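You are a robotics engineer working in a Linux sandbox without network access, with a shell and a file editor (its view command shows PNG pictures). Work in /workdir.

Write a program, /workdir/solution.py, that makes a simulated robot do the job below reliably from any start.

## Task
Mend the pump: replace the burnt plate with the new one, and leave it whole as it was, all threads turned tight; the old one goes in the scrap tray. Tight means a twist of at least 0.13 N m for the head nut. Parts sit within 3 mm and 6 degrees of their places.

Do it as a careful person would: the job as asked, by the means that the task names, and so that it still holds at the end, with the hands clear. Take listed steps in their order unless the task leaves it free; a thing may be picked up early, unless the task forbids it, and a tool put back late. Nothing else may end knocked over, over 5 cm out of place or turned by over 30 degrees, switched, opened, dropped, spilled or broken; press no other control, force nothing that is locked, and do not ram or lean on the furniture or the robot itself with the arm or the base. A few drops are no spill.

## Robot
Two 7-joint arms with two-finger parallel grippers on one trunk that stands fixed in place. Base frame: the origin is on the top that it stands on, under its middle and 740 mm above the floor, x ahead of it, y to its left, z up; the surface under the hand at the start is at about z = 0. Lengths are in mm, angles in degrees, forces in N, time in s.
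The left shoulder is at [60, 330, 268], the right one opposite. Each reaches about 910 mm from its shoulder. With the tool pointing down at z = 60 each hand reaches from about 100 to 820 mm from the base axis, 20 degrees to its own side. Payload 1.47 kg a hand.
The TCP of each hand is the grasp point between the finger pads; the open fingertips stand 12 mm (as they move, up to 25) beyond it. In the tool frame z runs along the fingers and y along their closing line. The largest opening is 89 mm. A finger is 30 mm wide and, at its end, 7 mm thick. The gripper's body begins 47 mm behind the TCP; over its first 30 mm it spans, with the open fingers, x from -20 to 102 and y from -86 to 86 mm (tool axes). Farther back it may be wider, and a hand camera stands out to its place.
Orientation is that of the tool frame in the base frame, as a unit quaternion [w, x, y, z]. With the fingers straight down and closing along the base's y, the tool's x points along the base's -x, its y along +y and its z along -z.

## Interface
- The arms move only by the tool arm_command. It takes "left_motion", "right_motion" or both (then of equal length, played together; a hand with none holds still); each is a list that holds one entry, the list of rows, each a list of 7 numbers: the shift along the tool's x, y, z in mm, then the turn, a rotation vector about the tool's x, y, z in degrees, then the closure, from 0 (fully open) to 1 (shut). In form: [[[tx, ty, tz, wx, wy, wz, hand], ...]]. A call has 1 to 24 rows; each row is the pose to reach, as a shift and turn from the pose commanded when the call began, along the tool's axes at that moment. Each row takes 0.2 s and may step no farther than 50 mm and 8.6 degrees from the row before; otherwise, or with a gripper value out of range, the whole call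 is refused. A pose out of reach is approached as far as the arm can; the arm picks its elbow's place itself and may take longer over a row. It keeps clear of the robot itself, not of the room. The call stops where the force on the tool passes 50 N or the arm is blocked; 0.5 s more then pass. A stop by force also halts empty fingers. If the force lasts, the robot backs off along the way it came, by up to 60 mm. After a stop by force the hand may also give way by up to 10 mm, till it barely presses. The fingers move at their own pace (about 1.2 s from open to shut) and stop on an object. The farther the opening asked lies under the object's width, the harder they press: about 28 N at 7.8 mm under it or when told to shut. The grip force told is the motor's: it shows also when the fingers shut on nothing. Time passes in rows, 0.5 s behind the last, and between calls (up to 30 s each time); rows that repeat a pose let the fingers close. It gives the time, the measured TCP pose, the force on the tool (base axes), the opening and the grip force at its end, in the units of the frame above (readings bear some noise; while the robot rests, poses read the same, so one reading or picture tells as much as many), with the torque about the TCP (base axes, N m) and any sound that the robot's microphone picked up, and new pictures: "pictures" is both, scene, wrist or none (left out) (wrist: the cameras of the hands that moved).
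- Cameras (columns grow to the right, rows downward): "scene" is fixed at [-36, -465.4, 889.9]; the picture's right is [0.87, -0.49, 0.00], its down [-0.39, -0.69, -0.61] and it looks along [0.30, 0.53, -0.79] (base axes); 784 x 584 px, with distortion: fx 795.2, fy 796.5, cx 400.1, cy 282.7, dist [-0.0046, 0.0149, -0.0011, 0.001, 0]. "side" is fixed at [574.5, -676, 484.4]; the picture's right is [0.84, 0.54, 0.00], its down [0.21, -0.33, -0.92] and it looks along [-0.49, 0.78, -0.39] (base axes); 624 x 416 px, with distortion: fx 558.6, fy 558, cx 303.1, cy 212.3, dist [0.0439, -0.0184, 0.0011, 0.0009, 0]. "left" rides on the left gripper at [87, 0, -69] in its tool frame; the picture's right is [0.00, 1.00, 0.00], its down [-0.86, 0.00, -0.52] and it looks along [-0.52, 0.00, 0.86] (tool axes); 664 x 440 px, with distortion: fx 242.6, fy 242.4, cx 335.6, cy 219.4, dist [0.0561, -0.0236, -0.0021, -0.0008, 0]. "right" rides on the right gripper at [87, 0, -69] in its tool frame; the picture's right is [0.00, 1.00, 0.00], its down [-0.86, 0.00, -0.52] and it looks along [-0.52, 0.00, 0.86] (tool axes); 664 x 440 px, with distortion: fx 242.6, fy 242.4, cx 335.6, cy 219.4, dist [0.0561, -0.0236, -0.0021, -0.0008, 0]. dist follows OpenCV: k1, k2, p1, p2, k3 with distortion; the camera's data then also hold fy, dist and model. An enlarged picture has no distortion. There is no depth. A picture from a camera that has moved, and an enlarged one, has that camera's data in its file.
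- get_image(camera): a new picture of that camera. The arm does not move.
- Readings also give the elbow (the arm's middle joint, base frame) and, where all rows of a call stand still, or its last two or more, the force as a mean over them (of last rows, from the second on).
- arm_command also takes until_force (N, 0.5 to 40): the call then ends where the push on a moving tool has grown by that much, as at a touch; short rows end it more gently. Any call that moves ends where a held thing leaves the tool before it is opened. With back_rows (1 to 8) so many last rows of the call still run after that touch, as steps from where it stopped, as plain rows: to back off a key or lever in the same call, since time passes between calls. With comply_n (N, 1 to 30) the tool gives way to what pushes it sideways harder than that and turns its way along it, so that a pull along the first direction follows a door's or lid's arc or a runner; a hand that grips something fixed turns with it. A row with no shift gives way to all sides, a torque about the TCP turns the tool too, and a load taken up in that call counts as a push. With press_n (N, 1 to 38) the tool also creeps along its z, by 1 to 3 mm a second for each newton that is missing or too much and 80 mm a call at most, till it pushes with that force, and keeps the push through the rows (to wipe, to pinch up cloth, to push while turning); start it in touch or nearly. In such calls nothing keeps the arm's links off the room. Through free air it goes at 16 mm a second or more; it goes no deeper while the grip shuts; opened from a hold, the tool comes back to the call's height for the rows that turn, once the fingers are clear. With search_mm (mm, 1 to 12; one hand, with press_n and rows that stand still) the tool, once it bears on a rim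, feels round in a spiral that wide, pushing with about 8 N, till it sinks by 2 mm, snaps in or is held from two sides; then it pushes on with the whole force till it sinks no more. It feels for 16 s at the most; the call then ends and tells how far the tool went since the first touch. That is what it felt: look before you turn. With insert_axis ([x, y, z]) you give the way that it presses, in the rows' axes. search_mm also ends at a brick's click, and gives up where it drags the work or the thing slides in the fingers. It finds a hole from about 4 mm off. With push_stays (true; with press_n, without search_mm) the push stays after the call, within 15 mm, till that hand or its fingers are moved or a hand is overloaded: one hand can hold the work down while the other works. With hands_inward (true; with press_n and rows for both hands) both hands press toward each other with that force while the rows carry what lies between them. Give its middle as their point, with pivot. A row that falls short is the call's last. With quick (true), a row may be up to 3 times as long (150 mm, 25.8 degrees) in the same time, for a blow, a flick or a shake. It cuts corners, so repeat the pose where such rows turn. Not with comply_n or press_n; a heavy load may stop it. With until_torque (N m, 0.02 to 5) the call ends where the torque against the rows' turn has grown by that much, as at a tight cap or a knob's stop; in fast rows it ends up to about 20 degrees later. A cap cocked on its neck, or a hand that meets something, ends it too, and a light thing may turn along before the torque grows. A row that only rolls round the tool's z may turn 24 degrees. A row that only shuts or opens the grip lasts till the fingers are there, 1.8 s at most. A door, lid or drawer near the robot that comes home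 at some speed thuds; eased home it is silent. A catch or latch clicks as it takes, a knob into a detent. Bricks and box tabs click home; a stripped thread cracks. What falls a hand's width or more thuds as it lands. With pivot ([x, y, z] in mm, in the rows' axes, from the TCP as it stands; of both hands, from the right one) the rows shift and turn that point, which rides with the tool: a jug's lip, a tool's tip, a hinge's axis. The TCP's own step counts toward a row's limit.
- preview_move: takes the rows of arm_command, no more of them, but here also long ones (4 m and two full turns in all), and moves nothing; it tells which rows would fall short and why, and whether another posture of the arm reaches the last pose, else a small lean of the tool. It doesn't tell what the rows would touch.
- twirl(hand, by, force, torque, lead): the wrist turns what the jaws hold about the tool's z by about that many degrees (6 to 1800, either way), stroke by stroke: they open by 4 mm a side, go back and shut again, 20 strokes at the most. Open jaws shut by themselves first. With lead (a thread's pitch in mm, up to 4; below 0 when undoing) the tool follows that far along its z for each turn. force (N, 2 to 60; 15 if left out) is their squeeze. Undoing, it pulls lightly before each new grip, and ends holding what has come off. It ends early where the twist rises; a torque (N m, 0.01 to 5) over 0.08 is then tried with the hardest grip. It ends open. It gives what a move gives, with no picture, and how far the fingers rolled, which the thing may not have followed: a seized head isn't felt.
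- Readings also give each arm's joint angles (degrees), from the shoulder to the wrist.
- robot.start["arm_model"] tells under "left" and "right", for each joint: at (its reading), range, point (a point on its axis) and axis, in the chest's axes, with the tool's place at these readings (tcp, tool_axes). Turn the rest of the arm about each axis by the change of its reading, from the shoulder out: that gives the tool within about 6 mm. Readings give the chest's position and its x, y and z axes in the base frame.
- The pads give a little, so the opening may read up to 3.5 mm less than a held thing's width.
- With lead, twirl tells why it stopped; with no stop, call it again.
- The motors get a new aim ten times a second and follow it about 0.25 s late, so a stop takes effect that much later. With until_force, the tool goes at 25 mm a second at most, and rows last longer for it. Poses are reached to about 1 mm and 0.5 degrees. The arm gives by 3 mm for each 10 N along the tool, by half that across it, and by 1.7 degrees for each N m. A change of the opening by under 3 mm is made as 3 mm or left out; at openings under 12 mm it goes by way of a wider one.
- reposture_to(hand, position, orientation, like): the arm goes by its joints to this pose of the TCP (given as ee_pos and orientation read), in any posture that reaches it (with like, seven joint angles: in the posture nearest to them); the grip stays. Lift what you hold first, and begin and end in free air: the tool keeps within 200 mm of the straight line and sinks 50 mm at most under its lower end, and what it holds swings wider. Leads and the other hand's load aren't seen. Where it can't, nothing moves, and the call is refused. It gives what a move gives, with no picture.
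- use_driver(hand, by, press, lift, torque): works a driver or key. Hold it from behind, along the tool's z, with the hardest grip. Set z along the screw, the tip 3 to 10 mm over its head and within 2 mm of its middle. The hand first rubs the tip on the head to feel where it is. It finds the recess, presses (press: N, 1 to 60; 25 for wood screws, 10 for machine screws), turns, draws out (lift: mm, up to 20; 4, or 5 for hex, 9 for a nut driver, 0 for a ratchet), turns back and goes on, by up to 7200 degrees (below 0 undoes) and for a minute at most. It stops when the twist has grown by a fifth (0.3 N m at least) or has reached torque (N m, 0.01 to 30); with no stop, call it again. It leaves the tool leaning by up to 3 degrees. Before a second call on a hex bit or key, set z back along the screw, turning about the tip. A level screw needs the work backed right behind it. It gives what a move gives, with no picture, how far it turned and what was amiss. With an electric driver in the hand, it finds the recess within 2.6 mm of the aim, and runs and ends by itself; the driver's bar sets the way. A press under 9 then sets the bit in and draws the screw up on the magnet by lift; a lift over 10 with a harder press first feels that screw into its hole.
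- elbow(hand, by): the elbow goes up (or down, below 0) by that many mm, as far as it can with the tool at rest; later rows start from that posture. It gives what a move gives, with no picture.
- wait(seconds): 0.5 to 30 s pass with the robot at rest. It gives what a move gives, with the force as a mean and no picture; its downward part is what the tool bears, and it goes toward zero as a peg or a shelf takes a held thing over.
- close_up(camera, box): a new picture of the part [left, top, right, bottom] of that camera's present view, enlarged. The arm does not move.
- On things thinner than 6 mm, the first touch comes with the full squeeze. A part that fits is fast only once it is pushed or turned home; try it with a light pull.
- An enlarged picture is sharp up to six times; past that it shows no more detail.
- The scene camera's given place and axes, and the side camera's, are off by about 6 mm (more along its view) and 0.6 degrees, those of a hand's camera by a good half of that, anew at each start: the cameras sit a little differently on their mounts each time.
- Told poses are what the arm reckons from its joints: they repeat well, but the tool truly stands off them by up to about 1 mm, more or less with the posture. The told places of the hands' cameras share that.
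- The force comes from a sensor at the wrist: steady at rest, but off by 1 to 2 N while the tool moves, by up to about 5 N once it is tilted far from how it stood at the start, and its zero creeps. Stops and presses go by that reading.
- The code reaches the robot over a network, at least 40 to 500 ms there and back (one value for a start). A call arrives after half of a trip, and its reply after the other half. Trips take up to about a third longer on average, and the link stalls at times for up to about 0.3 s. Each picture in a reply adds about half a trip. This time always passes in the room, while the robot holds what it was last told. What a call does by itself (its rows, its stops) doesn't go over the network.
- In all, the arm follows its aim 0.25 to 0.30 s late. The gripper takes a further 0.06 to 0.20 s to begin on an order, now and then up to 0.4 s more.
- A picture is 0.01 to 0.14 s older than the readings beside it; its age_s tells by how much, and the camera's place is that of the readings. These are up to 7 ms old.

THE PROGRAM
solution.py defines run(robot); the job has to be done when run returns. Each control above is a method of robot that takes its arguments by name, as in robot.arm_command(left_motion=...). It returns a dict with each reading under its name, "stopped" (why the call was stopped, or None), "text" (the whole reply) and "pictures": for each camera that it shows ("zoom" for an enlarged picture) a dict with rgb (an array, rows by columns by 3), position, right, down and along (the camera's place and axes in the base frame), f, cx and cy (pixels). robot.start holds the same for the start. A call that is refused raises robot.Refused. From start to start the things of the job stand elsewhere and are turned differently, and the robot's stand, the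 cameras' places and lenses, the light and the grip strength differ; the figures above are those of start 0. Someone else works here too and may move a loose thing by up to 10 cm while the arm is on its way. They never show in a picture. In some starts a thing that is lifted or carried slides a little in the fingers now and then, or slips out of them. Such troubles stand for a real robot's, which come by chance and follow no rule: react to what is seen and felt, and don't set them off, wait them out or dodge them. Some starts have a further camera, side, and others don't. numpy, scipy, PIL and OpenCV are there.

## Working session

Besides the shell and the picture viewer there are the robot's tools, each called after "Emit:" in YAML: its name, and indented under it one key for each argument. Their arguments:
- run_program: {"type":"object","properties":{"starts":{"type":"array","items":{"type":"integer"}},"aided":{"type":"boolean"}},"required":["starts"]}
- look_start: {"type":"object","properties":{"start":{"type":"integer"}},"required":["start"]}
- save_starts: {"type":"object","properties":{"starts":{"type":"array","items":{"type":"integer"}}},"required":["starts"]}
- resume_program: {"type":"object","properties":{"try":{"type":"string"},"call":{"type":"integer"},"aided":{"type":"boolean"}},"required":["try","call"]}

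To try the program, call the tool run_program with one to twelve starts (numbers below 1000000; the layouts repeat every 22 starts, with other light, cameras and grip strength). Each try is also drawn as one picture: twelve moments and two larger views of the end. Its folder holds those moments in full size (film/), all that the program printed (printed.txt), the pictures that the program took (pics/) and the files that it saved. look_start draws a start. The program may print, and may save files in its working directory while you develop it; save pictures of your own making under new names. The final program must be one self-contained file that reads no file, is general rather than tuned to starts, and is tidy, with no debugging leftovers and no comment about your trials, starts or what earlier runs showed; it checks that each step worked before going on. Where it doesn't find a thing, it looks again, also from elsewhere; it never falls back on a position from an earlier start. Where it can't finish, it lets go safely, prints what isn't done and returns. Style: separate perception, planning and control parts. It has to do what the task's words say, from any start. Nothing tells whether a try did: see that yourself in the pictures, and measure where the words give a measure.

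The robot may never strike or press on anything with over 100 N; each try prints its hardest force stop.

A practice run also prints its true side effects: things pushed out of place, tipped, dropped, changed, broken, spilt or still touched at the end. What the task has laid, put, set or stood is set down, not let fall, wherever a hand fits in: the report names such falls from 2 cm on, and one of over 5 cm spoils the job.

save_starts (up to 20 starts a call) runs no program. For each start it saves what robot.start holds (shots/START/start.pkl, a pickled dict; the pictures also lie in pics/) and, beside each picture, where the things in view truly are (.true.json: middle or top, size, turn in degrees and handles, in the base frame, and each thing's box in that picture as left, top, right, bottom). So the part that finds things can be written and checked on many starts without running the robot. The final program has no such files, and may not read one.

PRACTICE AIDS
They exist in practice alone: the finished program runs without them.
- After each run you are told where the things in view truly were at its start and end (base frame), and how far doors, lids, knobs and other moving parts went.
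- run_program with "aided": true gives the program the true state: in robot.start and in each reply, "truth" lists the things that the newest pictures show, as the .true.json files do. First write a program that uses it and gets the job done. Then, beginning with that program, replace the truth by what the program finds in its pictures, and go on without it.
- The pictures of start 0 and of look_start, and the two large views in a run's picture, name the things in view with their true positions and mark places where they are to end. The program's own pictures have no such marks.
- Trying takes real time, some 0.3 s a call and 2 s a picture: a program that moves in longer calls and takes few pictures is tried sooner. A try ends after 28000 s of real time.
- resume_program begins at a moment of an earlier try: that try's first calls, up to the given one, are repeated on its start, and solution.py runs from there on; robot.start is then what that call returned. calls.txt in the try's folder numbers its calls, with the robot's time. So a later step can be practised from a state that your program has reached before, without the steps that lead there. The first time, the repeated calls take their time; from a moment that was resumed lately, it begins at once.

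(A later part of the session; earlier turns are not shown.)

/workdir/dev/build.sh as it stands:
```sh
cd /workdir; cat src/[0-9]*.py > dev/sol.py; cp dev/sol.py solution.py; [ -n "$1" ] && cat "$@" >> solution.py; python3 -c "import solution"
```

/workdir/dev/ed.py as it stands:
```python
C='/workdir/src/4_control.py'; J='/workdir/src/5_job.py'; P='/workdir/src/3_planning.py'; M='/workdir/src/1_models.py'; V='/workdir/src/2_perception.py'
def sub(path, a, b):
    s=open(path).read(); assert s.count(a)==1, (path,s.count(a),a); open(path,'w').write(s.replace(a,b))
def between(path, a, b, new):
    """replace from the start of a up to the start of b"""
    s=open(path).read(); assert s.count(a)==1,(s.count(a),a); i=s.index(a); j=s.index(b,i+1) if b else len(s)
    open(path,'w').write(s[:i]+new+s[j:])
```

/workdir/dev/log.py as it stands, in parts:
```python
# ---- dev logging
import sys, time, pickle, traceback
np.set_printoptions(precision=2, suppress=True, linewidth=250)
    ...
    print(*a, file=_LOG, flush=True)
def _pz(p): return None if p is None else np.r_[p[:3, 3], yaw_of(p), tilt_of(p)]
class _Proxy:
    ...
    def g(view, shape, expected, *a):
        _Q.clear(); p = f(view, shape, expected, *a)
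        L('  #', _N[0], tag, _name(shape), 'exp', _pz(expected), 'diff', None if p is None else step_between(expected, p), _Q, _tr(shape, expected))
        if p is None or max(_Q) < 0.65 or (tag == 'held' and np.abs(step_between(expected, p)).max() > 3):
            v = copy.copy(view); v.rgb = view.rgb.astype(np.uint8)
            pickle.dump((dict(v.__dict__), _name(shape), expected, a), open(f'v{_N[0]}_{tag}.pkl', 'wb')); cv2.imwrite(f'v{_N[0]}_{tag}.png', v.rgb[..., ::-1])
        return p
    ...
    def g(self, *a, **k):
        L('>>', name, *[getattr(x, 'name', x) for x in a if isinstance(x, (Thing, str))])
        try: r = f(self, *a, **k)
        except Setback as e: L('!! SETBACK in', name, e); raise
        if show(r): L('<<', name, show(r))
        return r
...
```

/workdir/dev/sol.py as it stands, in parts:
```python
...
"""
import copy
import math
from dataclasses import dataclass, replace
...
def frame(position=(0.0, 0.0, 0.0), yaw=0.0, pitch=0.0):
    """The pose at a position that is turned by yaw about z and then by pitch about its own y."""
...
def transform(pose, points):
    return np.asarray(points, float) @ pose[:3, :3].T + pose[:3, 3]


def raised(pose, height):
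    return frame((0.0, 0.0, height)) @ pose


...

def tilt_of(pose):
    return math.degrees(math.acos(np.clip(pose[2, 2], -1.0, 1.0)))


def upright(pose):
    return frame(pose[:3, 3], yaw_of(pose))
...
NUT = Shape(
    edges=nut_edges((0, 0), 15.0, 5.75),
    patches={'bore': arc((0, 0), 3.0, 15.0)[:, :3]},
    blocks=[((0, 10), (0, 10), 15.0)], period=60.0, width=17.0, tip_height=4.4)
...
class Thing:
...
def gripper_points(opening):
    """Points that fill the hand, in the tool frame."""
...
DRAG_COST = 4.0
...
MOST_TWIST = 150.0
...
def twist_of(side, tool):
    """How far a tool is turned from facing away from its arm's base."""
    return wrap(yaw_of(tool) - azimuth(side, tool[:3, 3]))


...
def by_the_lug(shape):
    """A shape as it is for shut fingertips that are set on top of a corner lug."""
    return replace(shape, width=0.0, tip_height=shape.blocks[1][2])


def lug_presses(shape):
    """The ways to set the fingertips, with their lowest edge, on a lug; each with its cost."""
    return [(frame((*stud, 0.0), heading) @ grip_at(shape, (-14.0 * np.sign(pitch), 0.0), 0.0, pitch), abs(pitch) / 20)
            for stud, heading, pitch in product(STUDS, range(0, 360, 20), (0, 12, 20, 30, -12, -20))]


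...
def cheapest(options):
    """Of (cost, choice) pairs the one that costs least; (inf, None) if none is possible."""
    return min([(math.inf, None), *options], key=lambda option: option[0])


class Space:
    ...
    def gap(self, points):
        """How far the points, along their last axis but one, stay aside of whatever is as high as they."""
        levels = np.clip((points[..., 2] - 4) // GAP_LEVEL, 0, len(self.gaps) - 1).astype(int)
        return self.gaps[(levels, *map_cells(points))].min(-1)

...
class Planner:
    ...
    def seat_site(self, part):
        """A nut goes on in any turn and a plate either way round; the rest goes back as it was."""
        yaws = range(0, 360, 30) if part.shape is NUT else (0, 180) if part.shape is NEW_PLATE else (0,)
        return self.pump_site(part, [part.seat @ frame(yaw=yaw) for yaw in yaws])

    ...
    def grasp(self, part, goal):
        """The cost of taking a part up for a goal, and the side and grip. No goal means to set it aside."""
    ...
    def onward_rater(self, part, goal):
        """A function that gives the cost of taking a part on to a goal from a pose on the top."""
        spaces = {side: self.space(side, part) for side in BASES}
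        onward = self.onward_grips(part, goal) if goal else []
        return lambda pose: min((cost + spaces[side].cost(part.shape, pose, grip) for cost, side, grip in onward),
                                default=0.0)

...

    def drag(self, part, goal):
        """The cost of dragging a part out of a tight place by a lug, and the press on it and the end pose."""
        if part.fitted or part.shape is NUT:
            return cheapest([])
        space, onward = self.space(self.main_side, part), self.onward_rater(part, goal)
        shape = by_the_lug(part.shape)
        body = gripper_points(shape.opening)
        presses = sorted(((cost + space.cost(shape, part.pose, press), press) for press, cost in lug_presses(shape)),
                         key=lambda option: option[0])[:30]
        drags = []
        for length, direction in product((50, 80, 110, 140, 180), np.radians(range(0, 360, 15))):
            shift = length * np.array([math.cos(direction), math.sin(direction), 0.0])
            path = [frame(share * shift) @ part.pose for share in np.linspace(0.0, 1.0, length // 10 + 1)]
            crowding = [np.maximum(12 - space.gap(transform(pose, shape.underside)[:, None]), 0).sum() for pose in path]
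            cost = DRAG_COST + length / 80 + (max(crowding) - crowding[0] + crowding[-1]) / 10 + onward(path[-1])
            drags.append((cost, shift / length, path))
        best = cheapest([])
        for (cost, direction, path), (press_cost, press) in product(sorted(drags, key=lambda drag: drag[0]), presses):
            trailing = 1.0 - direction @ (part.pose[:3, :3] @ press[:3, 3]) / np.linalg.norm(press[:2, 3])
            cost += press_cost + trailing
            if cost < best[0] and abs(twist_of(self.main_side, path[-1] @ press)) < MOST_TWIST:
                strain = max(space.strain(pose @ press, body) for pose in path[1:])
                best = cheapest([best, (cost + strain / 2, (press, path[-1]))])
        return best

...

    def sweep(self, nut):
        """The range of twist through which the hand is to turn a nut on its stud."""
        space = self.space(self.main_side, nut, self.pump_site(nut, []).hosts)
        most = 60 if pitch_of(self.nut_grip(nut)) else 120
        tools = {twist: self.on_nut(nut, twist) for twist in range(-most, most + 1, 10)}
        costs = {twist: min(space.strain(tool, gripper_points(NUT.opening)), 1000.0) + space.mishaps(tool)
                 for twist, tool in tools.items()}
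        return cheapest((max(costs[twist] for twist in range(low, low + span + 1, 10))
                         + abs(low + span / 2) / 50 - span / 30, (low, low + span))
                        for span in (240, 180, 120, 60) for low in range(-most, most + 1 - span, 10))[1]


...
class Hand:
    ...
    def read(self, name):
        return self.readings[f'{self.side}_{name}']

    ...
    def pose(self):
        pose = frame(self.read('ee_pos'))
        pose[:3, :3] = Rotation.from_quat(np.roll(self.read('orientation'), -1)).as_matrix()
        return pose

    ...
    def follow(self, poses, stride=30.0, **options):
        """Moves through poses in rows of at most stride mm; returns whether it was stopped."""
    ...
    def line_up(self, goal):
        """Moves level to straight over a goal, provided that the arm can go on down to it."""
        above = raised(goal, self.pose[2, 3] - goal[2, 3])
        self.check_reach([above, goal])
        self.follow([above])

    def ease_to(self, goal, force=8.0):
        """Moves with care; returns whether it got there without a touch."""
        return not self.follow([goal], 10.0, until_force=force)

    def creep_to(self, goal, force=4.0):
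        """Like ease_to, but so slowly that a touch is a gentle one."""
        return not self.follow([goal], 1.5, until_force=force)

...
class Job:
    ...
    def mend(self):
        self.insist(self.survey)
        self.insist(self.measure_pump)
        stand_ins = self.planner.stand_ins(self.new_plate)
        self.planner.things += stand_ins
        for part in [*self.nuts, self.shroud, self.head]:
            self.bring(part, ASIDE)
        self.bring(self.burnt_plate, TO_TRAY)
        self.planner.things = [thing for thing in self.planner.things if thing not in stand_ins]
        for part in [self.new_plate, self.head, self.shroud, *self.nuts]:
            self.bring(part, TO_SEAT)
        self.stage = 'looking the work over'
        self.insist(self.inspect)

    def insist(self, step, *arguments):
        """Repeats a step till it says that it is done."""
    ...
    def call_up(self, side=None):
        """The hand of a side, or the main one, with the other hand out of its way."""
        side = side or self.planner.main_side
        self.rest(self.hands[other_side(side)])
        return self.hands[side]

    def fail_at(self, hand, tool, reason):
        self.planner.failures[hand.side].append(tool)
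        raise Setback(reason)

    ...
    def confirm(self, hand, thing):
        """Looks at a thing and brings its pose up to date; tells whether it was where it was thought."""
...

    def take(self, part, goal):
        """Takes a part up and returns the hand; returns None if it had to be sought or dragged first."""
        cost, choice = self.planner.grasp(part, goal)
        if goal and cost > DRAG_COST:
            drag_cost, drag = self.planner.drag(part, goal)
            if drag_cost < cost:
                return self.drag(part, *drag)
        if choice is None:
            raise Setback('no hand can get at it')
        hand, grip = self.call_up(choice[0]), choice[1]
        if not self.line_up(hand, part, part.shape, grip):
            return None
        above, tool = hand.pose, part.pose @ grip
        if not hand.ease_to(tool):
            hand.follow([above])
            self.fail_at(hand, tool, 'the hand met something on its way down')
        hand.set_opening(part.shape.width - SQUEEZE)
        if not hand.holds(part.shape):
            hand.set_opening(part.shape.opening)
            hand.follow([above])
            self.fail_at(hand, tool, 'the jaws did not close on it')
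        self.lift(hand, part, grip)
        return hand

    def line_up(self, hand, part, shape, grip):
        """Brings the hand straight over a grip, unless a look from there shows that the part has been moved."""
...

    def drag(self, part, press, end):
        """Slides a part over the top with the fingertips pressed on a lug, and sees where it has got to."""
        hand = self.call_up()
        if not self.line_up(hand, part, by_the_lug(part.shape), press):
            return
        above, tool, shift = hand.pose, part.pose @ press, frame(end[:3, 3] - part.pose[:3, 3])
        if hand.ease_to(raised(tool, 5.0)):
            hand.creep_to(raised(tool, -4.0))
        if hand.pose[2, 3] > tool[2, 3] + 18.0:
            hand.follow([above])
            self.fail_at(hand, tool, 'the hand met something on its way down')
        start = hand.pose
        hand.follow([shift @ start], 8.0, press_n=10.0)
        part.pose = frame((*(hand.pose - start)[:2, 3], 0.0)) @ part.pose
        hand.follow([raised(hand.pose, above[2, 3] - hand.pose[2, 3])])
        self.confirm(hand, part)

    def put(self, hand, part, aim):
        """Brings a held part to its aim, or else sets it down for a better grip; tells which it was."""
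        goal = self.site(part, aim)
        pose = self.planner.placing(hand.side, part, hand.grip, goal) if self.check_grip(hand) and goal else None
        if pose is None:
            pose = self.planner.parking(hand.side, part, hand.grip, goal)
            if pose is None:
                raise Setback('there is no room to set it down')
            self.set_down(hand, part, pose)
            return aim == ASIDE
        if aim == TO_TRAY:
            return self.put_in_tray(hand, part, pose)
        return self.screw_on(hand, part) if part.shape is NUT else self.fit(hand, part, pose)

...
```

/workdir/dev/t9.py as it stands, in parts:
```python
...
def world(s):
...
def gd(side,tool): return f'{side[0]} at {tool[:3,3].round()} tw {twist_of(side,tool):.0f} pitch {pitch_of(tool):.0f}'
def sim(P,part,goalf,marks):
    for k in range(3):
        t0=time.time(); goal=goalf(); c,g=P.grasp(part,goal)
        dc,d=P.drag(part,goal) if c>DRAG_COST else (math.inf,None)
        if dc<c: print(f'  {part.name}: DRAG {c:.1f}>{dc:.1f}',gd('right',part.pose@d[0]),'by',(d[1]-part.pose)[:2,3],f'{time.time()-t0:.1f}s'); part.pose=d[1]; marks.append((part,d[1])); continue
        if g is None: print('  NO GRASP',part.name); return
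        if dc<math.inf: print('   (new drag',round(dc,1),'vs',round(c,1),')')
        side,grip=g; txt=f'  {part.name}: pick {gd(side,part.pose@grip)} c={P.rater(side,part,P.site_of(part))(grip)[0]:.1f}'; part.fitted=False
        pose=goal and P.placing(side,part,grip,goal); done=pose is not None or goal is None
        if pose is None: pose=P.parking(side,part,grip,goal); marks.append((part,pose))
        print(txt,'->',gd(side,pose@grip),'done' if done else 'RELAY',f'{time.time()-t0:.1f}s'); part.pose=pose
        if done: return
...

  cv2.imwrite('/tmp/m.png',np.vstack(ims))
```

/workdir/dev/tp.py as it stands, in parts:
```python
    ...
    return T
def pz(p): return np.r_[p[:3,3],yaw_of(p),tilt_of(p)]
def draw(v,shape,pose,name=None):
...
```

View /tmp/m.png

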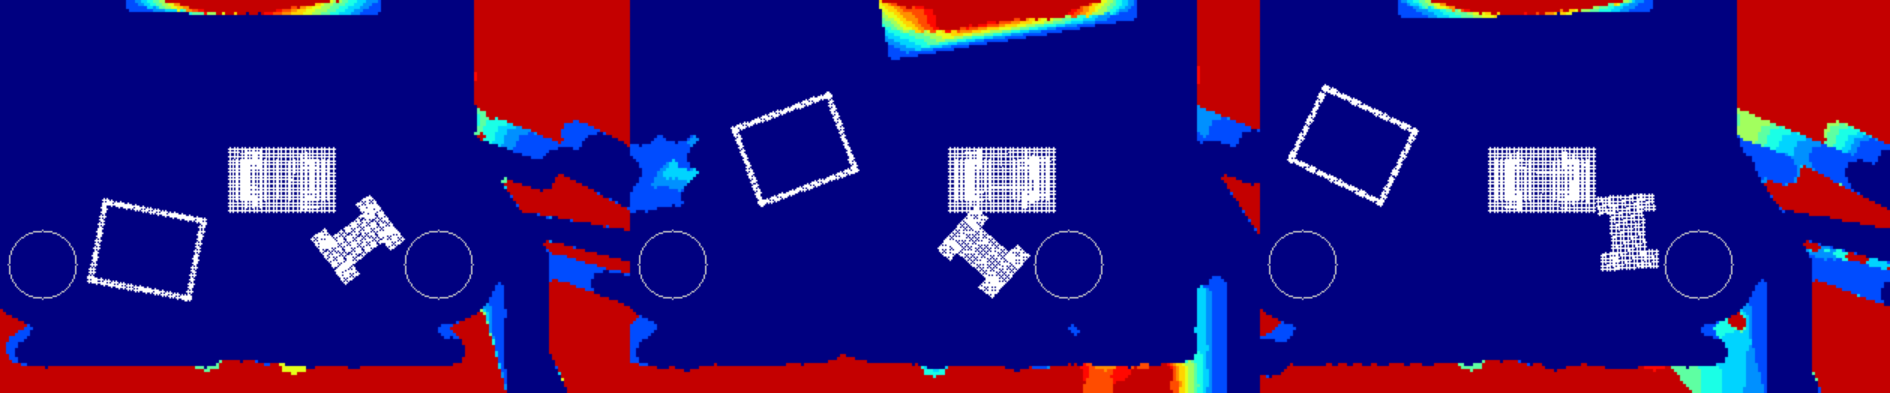

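```bash
cd /workdir/dev; cat > p2.py <<'E'
from ed import *
between(P,'''    def drag(self, part, goal):''','''    def sweep(self, nut):''','''    def drag_paths(self, part, goal, space):
        """Slightly curved ways along which a part may slide over the top, each with its cost; the cheapest first."""
        onward, options = self.onward_rater(part, goal), []
        for length, direction in product((50, 80, 110, 140, 180, 220), range(0, 360, 15)):
            shares = np.linspace(0.0, 1.0, length // 10 + 1)
            cost = length / 80 + onward(frame(transform(frame(yaw=direction), (length, 0.0, 0.0))) @ part.pose)
            for bow in (0.0, 0.07, -0.07, 0.15, -0.15):
                shifts = transform(frame(yaw=direction), length * np.c_[shares, bow * np.sin(np.pi * shares), 0 * shares])
                gaps = space.gap(shifts[:, None, None] + transform(part.pose, part.shape.underside)[:, None])
                crowding = np.maximum(9.0 - gaps, 0.0).sum(1) / 10
                options.append((cost + 3 * abs(bow) + crowding.max() - crowding[0] + crowding[-1],
                                [frame(shift) @ part.pose for shift in shifts]))
        return sorted(options, key=lambda option: option[0])

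    def drag(self, part, goal):
        """The cost of dragging a part out of a tight place by a lug, and the press on it and the part's path."""
        if part.fitted or part.shape is NUT:
            return cheapest([])
        space, shape = self.space(self.main_side, part), by_the_lug(part.shape)
        presses = sorted(((cost + space.cost(shape, part.pose, press), press) for press, cost in lug_presses(shape)),
                         key=lambda option: option[0])[:30]
        best = cheapest([])
        for (path_cost, path), (press_cost, press) in product(self.drag_paths(part, goal, space), presses):
            way = np.linalg.solve(part.pose, path[-1])[:2, 3]
            pushing = 1.0 - way @ press[:2, 3] / np.linalg.norm(way) / np.linalg.norm(press[:2, 3])
            cost = DRAG_COST + path_cost + press_cost + pushing
            if cost < best[0] and abs(twist_of(self.main_side, path[-1] @ press)) < MOST_TWIST:
                strain = max(space.strain(pose @ press, gripper_points(shape.opening)) for pose in path[1:])
                best = cheapest([best, (cost + strain / 2, (press, path))])
        return best

    def stand_ins(self, part):
        """Things that keep free the way along which a part must be dragged once the pump is bare, if it must."""
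        bare = copy.copy(self)
        bare.things = [thing for thing in self.things if thing is self.pump or not thing.fitted]
        goal = bare.seat_site(part)
        cost, drag = bare.drag(part, goal)
        if cost >= bare.grasp(part, goal)[0]:
            return []
        return [Thing('way', part.shape, pose) for pose in drag[1][::-6]]

''')
between(J,'''    def drag(self, part, press, end):''','''    def put(self, hand''','''    def drag(self, part, press, path):
        """Slides a part over the top with the fingertips pressed on a lug, and sees where it has got to."""
        hand = self.call_up()
        if not self.line_up(hand, part, by_the_lug(part.shape), press):
            return
        above, tool = hand.pose, part.pose @ press
        if hand.ease_to(raised(tool, 5.0)):
            hand.creep_to(raised(tool, -4.0))
        if hand.pose[2, 3] > tool[2, 3] + 18.0:
            hand.follow([above])
            self.fail_at(hand, tool, 'the hand met something on its way down')
        start = hand.pose
        hand.follow([frame(pose[:3, 3] - path[0][:3, 3]) @ start for pose in path], press_n=10.0)
        part.pose = frame((*(hand.pose - start)[:2, 3], 0.0)) @ part.pose
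        hand.follow([raised(hand.pose, above[2, 3] - hand.pose[2, 3])])
        self.confirm(hand, part)

''')
sub(M,'''def tilt_of(pose):
    return math.degrees(math.acos(np.clip(pose[2, 2], -1.0, 1.0)))


''','')
s=open('log.py').read(); open('log.py','w').write(s.replace("def _pz(p)","def tilt_of(pose): return math.degrees(math.acos(np.clip(pose[2, 2], -1.0, 1.0)))\ndef _pz(p)"))
s=open('tp.py').read(); open('tp.py','w').write(s.replace("def pz(p)","def tilt_of(pose): return math.degrees(math.acos(np.clip(pose[2, 2], -1.0, 1.0)))\ndef pz(p)"))
s=open('t9.py').read(); open('t9.py','w').write(s.replace("d[1]-part.pose","d[1][-1]-part.pose").replace("part.pose=d[1]; marks.append((part,d[1]))","part.pose=d[1][-1]; marks.append((part,d[1][-1]))").replace("np.vstack(ims)","np.vstack([i[40:330] for i in ims])"))
E
python3 p2.py; sh build.sh dev/log.py; python3 t9.py 0 6 21 18 10| grep -v "nut:" | cut -c1-170
```

```text
0 right [(-120, 120), (-120, 120), (-120, 120), (-120, 120)]
  shroud: pick r at [200. -70. 153.] tw 28 pitch -0 c=0.1 -> r at [140. 110.  31.] tw 10 pitch -0 done 0.6s
  head: pick r at [200. -70. 119.] tw 28 pitch -0 c=0.1 -> r at [ 440. -265.   29.] tw 50 pitch -0 done 0.5s
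  burnt: pick r at [200. -71. 107.] tw 28 pitch -12 c=0.1 -> r at [220. 268.  31.] tw 1 pitch -12 done 0.8s
  new: DRAG 18.7>6.3 r at [ 232. -212.   37.] tw -30 pitch 12 by [106.25 -28.47] 0.7s
  new: pick r at [ 290. -249.   24.] tw 26 pitch -0 c=0.1 -> r at [200. -70. 104.] tw 28 pitch -0 done 0.2s
  head: pick r at [ 440. -265.   29.] tw 50 pitch -0 c=0.3 -> r at [200. -70. 119.] tw 28 pitch -0 done 0.2s
  shroud: pick r at [140. 110.  31.] tw 10 pitch -0 c=0.0 -> r at [200. -70. 153.] tw 28 pitch -0 done 0.2s
6 right [(-120, 120), (-120, 120), (-120, 120), (-120, 120)]
  shroud: pick r at [200. -69. 153.] tw 28 pitch -0 c=0.1 -> r at [ 380. -174.   31.] tw 34 pitch -0 done 0.6s
  head: pick r at [200. -69. 119.] tw 28 pitch -0 c=0.1 -> r at [320. 186.  29.] tw -3 pitch -0 done 0.5s
  burnt: pick r at [200. -69. 104.] tw 28 pitch -0 c=0.1 -> r at [ 91. 141.  28.] tw -7 pitch -0 done 0.8s
  new: DRAG 24.9>13.8 r at [ 154. -214.   39.] tw -44 pitch 30 by [ 190.53 -110.  ] 0.7s
  new: pick r at [ 292. -306.   24.] tw 121 pitch -0 c=1.5 -> r at [200. -69. 104.] tw 28 pitch -0 done 0.2s
  head: pick r at [320. 186.  29.] tw -3 pitch -0 c=0.0 -> r at [200. -69. 119.] tw 28 pitch -0 done 0.2s
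  shroud: pick r at [ 380. -174.   31.] tw 34 pitch -0 c=0.1 -> r at [200. -69. 153.] tw 28 pitch -0 done 0.2s
21 right [(-60, 60), (-60, 60), (-120, 120), (-60, 60)]
  shroud: pick r at [ 200. -220.  153.] tw 52 pitch -0 c=0.3 -> r at [ 335. -220.   31.] tw 68 pitch -0 done 0.5s
  head: pick r at [ 200. -220.  119.] tw 52 pitch -0 c=1.1 -> r at [185. -55.  29.] tw -65 pitch -0 done 0.5s
  burnt: pick r at [ 200. -220.  104.] tw 52 pitch -0 c=2.1 -> r at [251. 125.  28.] tw 43 pitch -0 done 1.4s
   (new drag 16.4 vs 15.3 )
  new: pick r at [  84. -184.   27.] tw 147 pitch -12 c=9.4 -> r at [ 200. -213.  107.] tw -130 pitch -12 done 1.2s
  head: pick r at [185. -55.  29.] tw -65 pitch -0 c=0.7 -> r at [ 200. -220.  119.] tw 52 pitch -0 done 0.2s
  shroud: pick r at [ 335. -220.   31.] tw 68 pitch -0 c=0.7 -> r at [ 200. -220.  153.] tw 52 pitch -0 done 0.2s
18 right [(-120, 120), (-120, 120), (-120, 120), (-120, 120)]
  shroud: pick r at [200. -70. 153.] tw 28 pitch -0 c=0.1 -> r at [125.  95.  31.] tw -51 pitch -0 done 0.6s
  head: pick r at [200. -70. 119.] tw 28 pitch -0 c=0.1 -> r at [380. 155.  29.] tw 3 pitch -0 done 0.5s
  burnt: pick r at [200. -70. 104.] tw 28 pitch -0 c=0.1 -> r at [258. 245.  28.] tw -7 pitch -0 done 1.2s
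  new: DRAG 21.9>8.4 r at [ 161. -243.   39.] tw -37 pitch 30 by [173.87 -46.59] 0.7s
  new: pick r at [ 287. -260.   24.] tw -13 pitch -0 c=0.0 -> r at [200. -70. 104.] tw 28 pitch -0 done 0.2s
  head: pick r at [380. 155.  29.] tw 3 pitch -0 c=0.8 -> r at [200. -70. 119.] tw 28 pitch -0 done 0.2s
  shroud: pick r at [125.  95.  31.] tw -51 pitch -0 c=0.3 -> r at [200. -70. 153.] tw 28 pitch -0 done 0.2s
10 right [(-120, 120), (-120, 120), (-120, 120), (-60, 60)]
  shroud: pick r at [ 250. -220.  153.] tw 59 pitch -0 c=0.4 -> r at [ 415. -445.   31.] tw 18 pitch -0 done 0.5s
  head: pick r at [ 250. -220.  119.] tw 59 pitch -0 c=0.4 -> r at [370.  50.  29.] tw 9 pitch -0 done 0.5s
  burnt: pick r at [ 250. -220.  104.] tw 59 pitch -0 c=0.4 -> r at [228. 115.  28.] tw -2 pitch -0 done 1.3s
  new: DRAG 30.3>8.2 r at [ 201. -424.   39.] tw 38 pitch 20 by [ 69.28 -40.  ] 0.8s
  new: pick r at [ 266. -407.   24.] tw 84 pitch -0 c=1.3 -> r at [ 250. -220.  104.] tw 59 pitch -0 done 0.2s
  head: pick r at [370.  50.  29.] tw 9 pitch -0 c=0.0 -> r at [ 250. -220.  119.] tw 59 pitch -0 done 0.2s
  shroud: pick r at [ 415. -445.   31.] tw 18 pitch -0 c=0.0 -> r at [ 250. -220.  153.] tw 59 pitch -0 done 0.2s
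```

View /tmp/m.png

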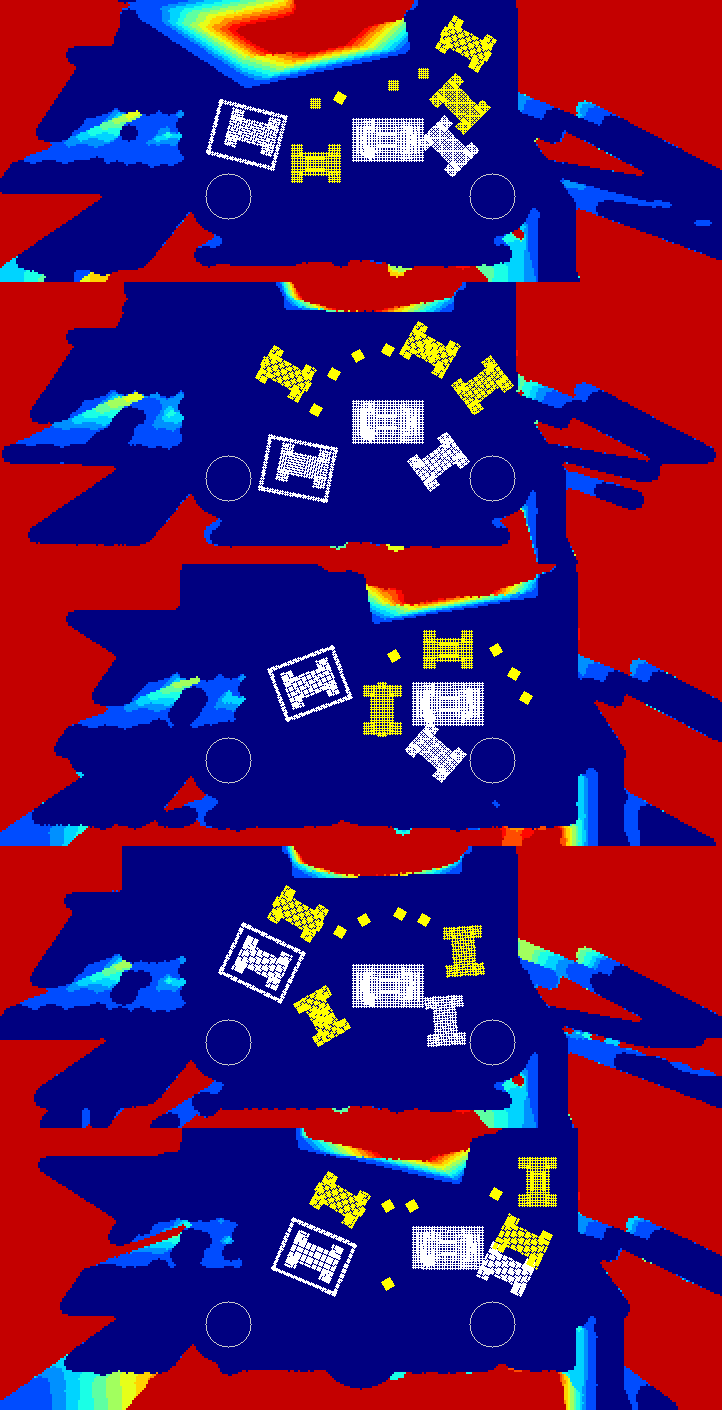

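```bash
cd /workdir/dev; cat > t14.py <<'E'
from t9 import *
for s in (0,1,2,3,5,6,7,10,11,14,18,21):
    P,parts=world(s); part=parts['new']; all_=P.things; out=[]
    for things in (all_,[t for t in all_ if t is P.pump or not t.fitted]):
        P.things=things; goal=P.seat_site(part); g=P.grasp(part,goal); d=P.drag(part,goal)
        out.append(f"grasp {g[0]:.1f} {g[1] and g[1][0][0]} drag {d[0]:.1f} {d[1] and gd('right',part.pose@d[1][0])} {d[1] and (d[1][1][-1]-part.pose)[:2,3].round()}")
    print(s,' || '.join(out))
E
python3 t14.py
```

```text
0 grasp 18.7 l drag 6.3 r at [ 232. -212.   37.] tw -30 pitch 12 [106. -28.] || grasp 18.7 l drag 6.3 r at [ 232. -212.   37.] tw -30 pitch 12 [106. -28.]
1 grasp 0.6 r drag 5.2 r at [ 161. -654.   35.] tw -3 pitch -0 [50.  0.] || grasp 0.6 r drag 5.2 r at [ 161. -654.   35.] tw -3 pitch -0 [50.  0.]
2 grasp 2.6 r drag 5.1 r at [ 109. -583.   35.] tw 14 pitch -0 [-25. -43.] || grasp 2.6 r drag 5.1 r at [ 109. -583.   35.] tw 14 pitch -0 [-25. -43.]
3 grasp 2.9 r drag 5.2 r at [ 321. -396.   35.] tw 3 pitch -0 [ 48. -13.] || grasp 2.9 r drag 5.2 r at [ 321. -396.   35.] tw 3 pitch -0 [ 48. -13.]
5 grasp 0.4 r drag 5.0 r at [261. -34.  35.] tw 1 pitch -0 [35. 35.] || grasp 0.4 r drag 5.0 r at [261. -34.  35.] tw 1 pitch -0 [35. 35.]
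6 grasp 25.3 l drag 10.3 r at [ 154. -213.   39.] tw -64 pitch 30 [174. -47.] || grasp 24.9 l drag 10.3 r at [ 154. -213.   39.] tw -64 pitch 30 [174. -47.]
7 grasp 0.5 r drag 5.2 r at [ 342. -591.   35.] tw 7 pitch -0 [13. 48.] || grasp 0.5 r drag 5.2 r at [ 342. -591.   35.] tw 7 pitch -0 [13. 48.]
10 grasp 40.0 l drag 8.4 r at [ 201. -424.   39.] tw 38 pitch 20 [106. -28.] || grasp 30.3 l drag 8.2 r at [ 201. -424.   39.] tw 38 pitch 20 [ 69. -40.]
11 grasp 1.2 r drag 5.7 r at [ 315. -468.   35.] tw 6 pitch -0 [48. 13.] || grasp 1.2 r drag 5.7 r at [ 315. -468.   35.] tw 6 pitch -0 [48. 13.]
14 grasp 1.7 r drag 4.8 r at [ 312. -386.   35.] tw 6 pitch -0 [ 43. -25.] || grasp 1.7 r drag 4.8 r at [ 312. -386.   35.] tw 6 pitch -0 [ 43. -25.]
18 grasp 23.1 l drag 8.4 r at [ 161. -243.   39.] tw -37 pitch 30 [174. -47.] || grasp 21.9 l drag 8.4 r at [ 161. -243.   39.] tw -37 pitch 30 [174. -47.]
21 grasp 15.3 r drag 12.8 r at [  22. -203.   39.] tw -59 pitch 30 [-43.  25.] || grasp 15.3 r drag 12.8 r at [  22. -203.   39.] tw -59 pitch 30 [-43.  25.]
```

```bash
cd /workdir/dev; cat > p3.py <<'E'
from ed import *
between(P,'''    def stand_ins(self, part):''','''    def sweep(self, nut):''','')
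sub(M,'import copy\n','')
between(J,'''        stand_ins = self.planner.stand_ins''','''        for part in [*self.nuts, self.shroud, self.head]:''','''        self.stage = 'getting the new plate within reach'
        self.insist(self.lies_well, self.new_plate, self.planner.seat_site(self.new_plate))
''')
sub(J,'''        self.planner.things = [thing for thing in self.planner.things if thing not in stand_ins]
''','')
between(J,'''    def take(self, part, goal):''','''        if choice is None:''','''    def lies_well(self, part, goal):
        """Tells whether a part is best gripped where it lies. If it is not, drags it to a better place."""
        cost = self.planner.grasp(part, goal)[0]
        if cost > DRAG_COST:
            drag_cost, drag = self.planner.drag(part, goal)
            if drag_cost < cost:
                self.drag(part, *drag)
                return False
        return True

    def take(self, part, goal):
        """Takes a part up and returns the hand; returns None if it had to be sought or dragged first."""
        if not part.fitted and not self.lies_well(part, goal):
            return None
        choice = self.planner.grasp(part, goal)[1]
''')
sub(P,'if part.fitted or part.shape is NUT:\n            return cheapest([])','if part.shape is NUT:\n            return cheapest([])')
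s=open('log.py').read(); open('log.py','w').write(s.replace("import sys, time","import copy, sys, time"))
E
python3 p3.py; sh build.sh dev/log.py; python3 -m pyflakes sol.py 2>&1 | head
```

```text
python3.13: No module named pyflakes
```

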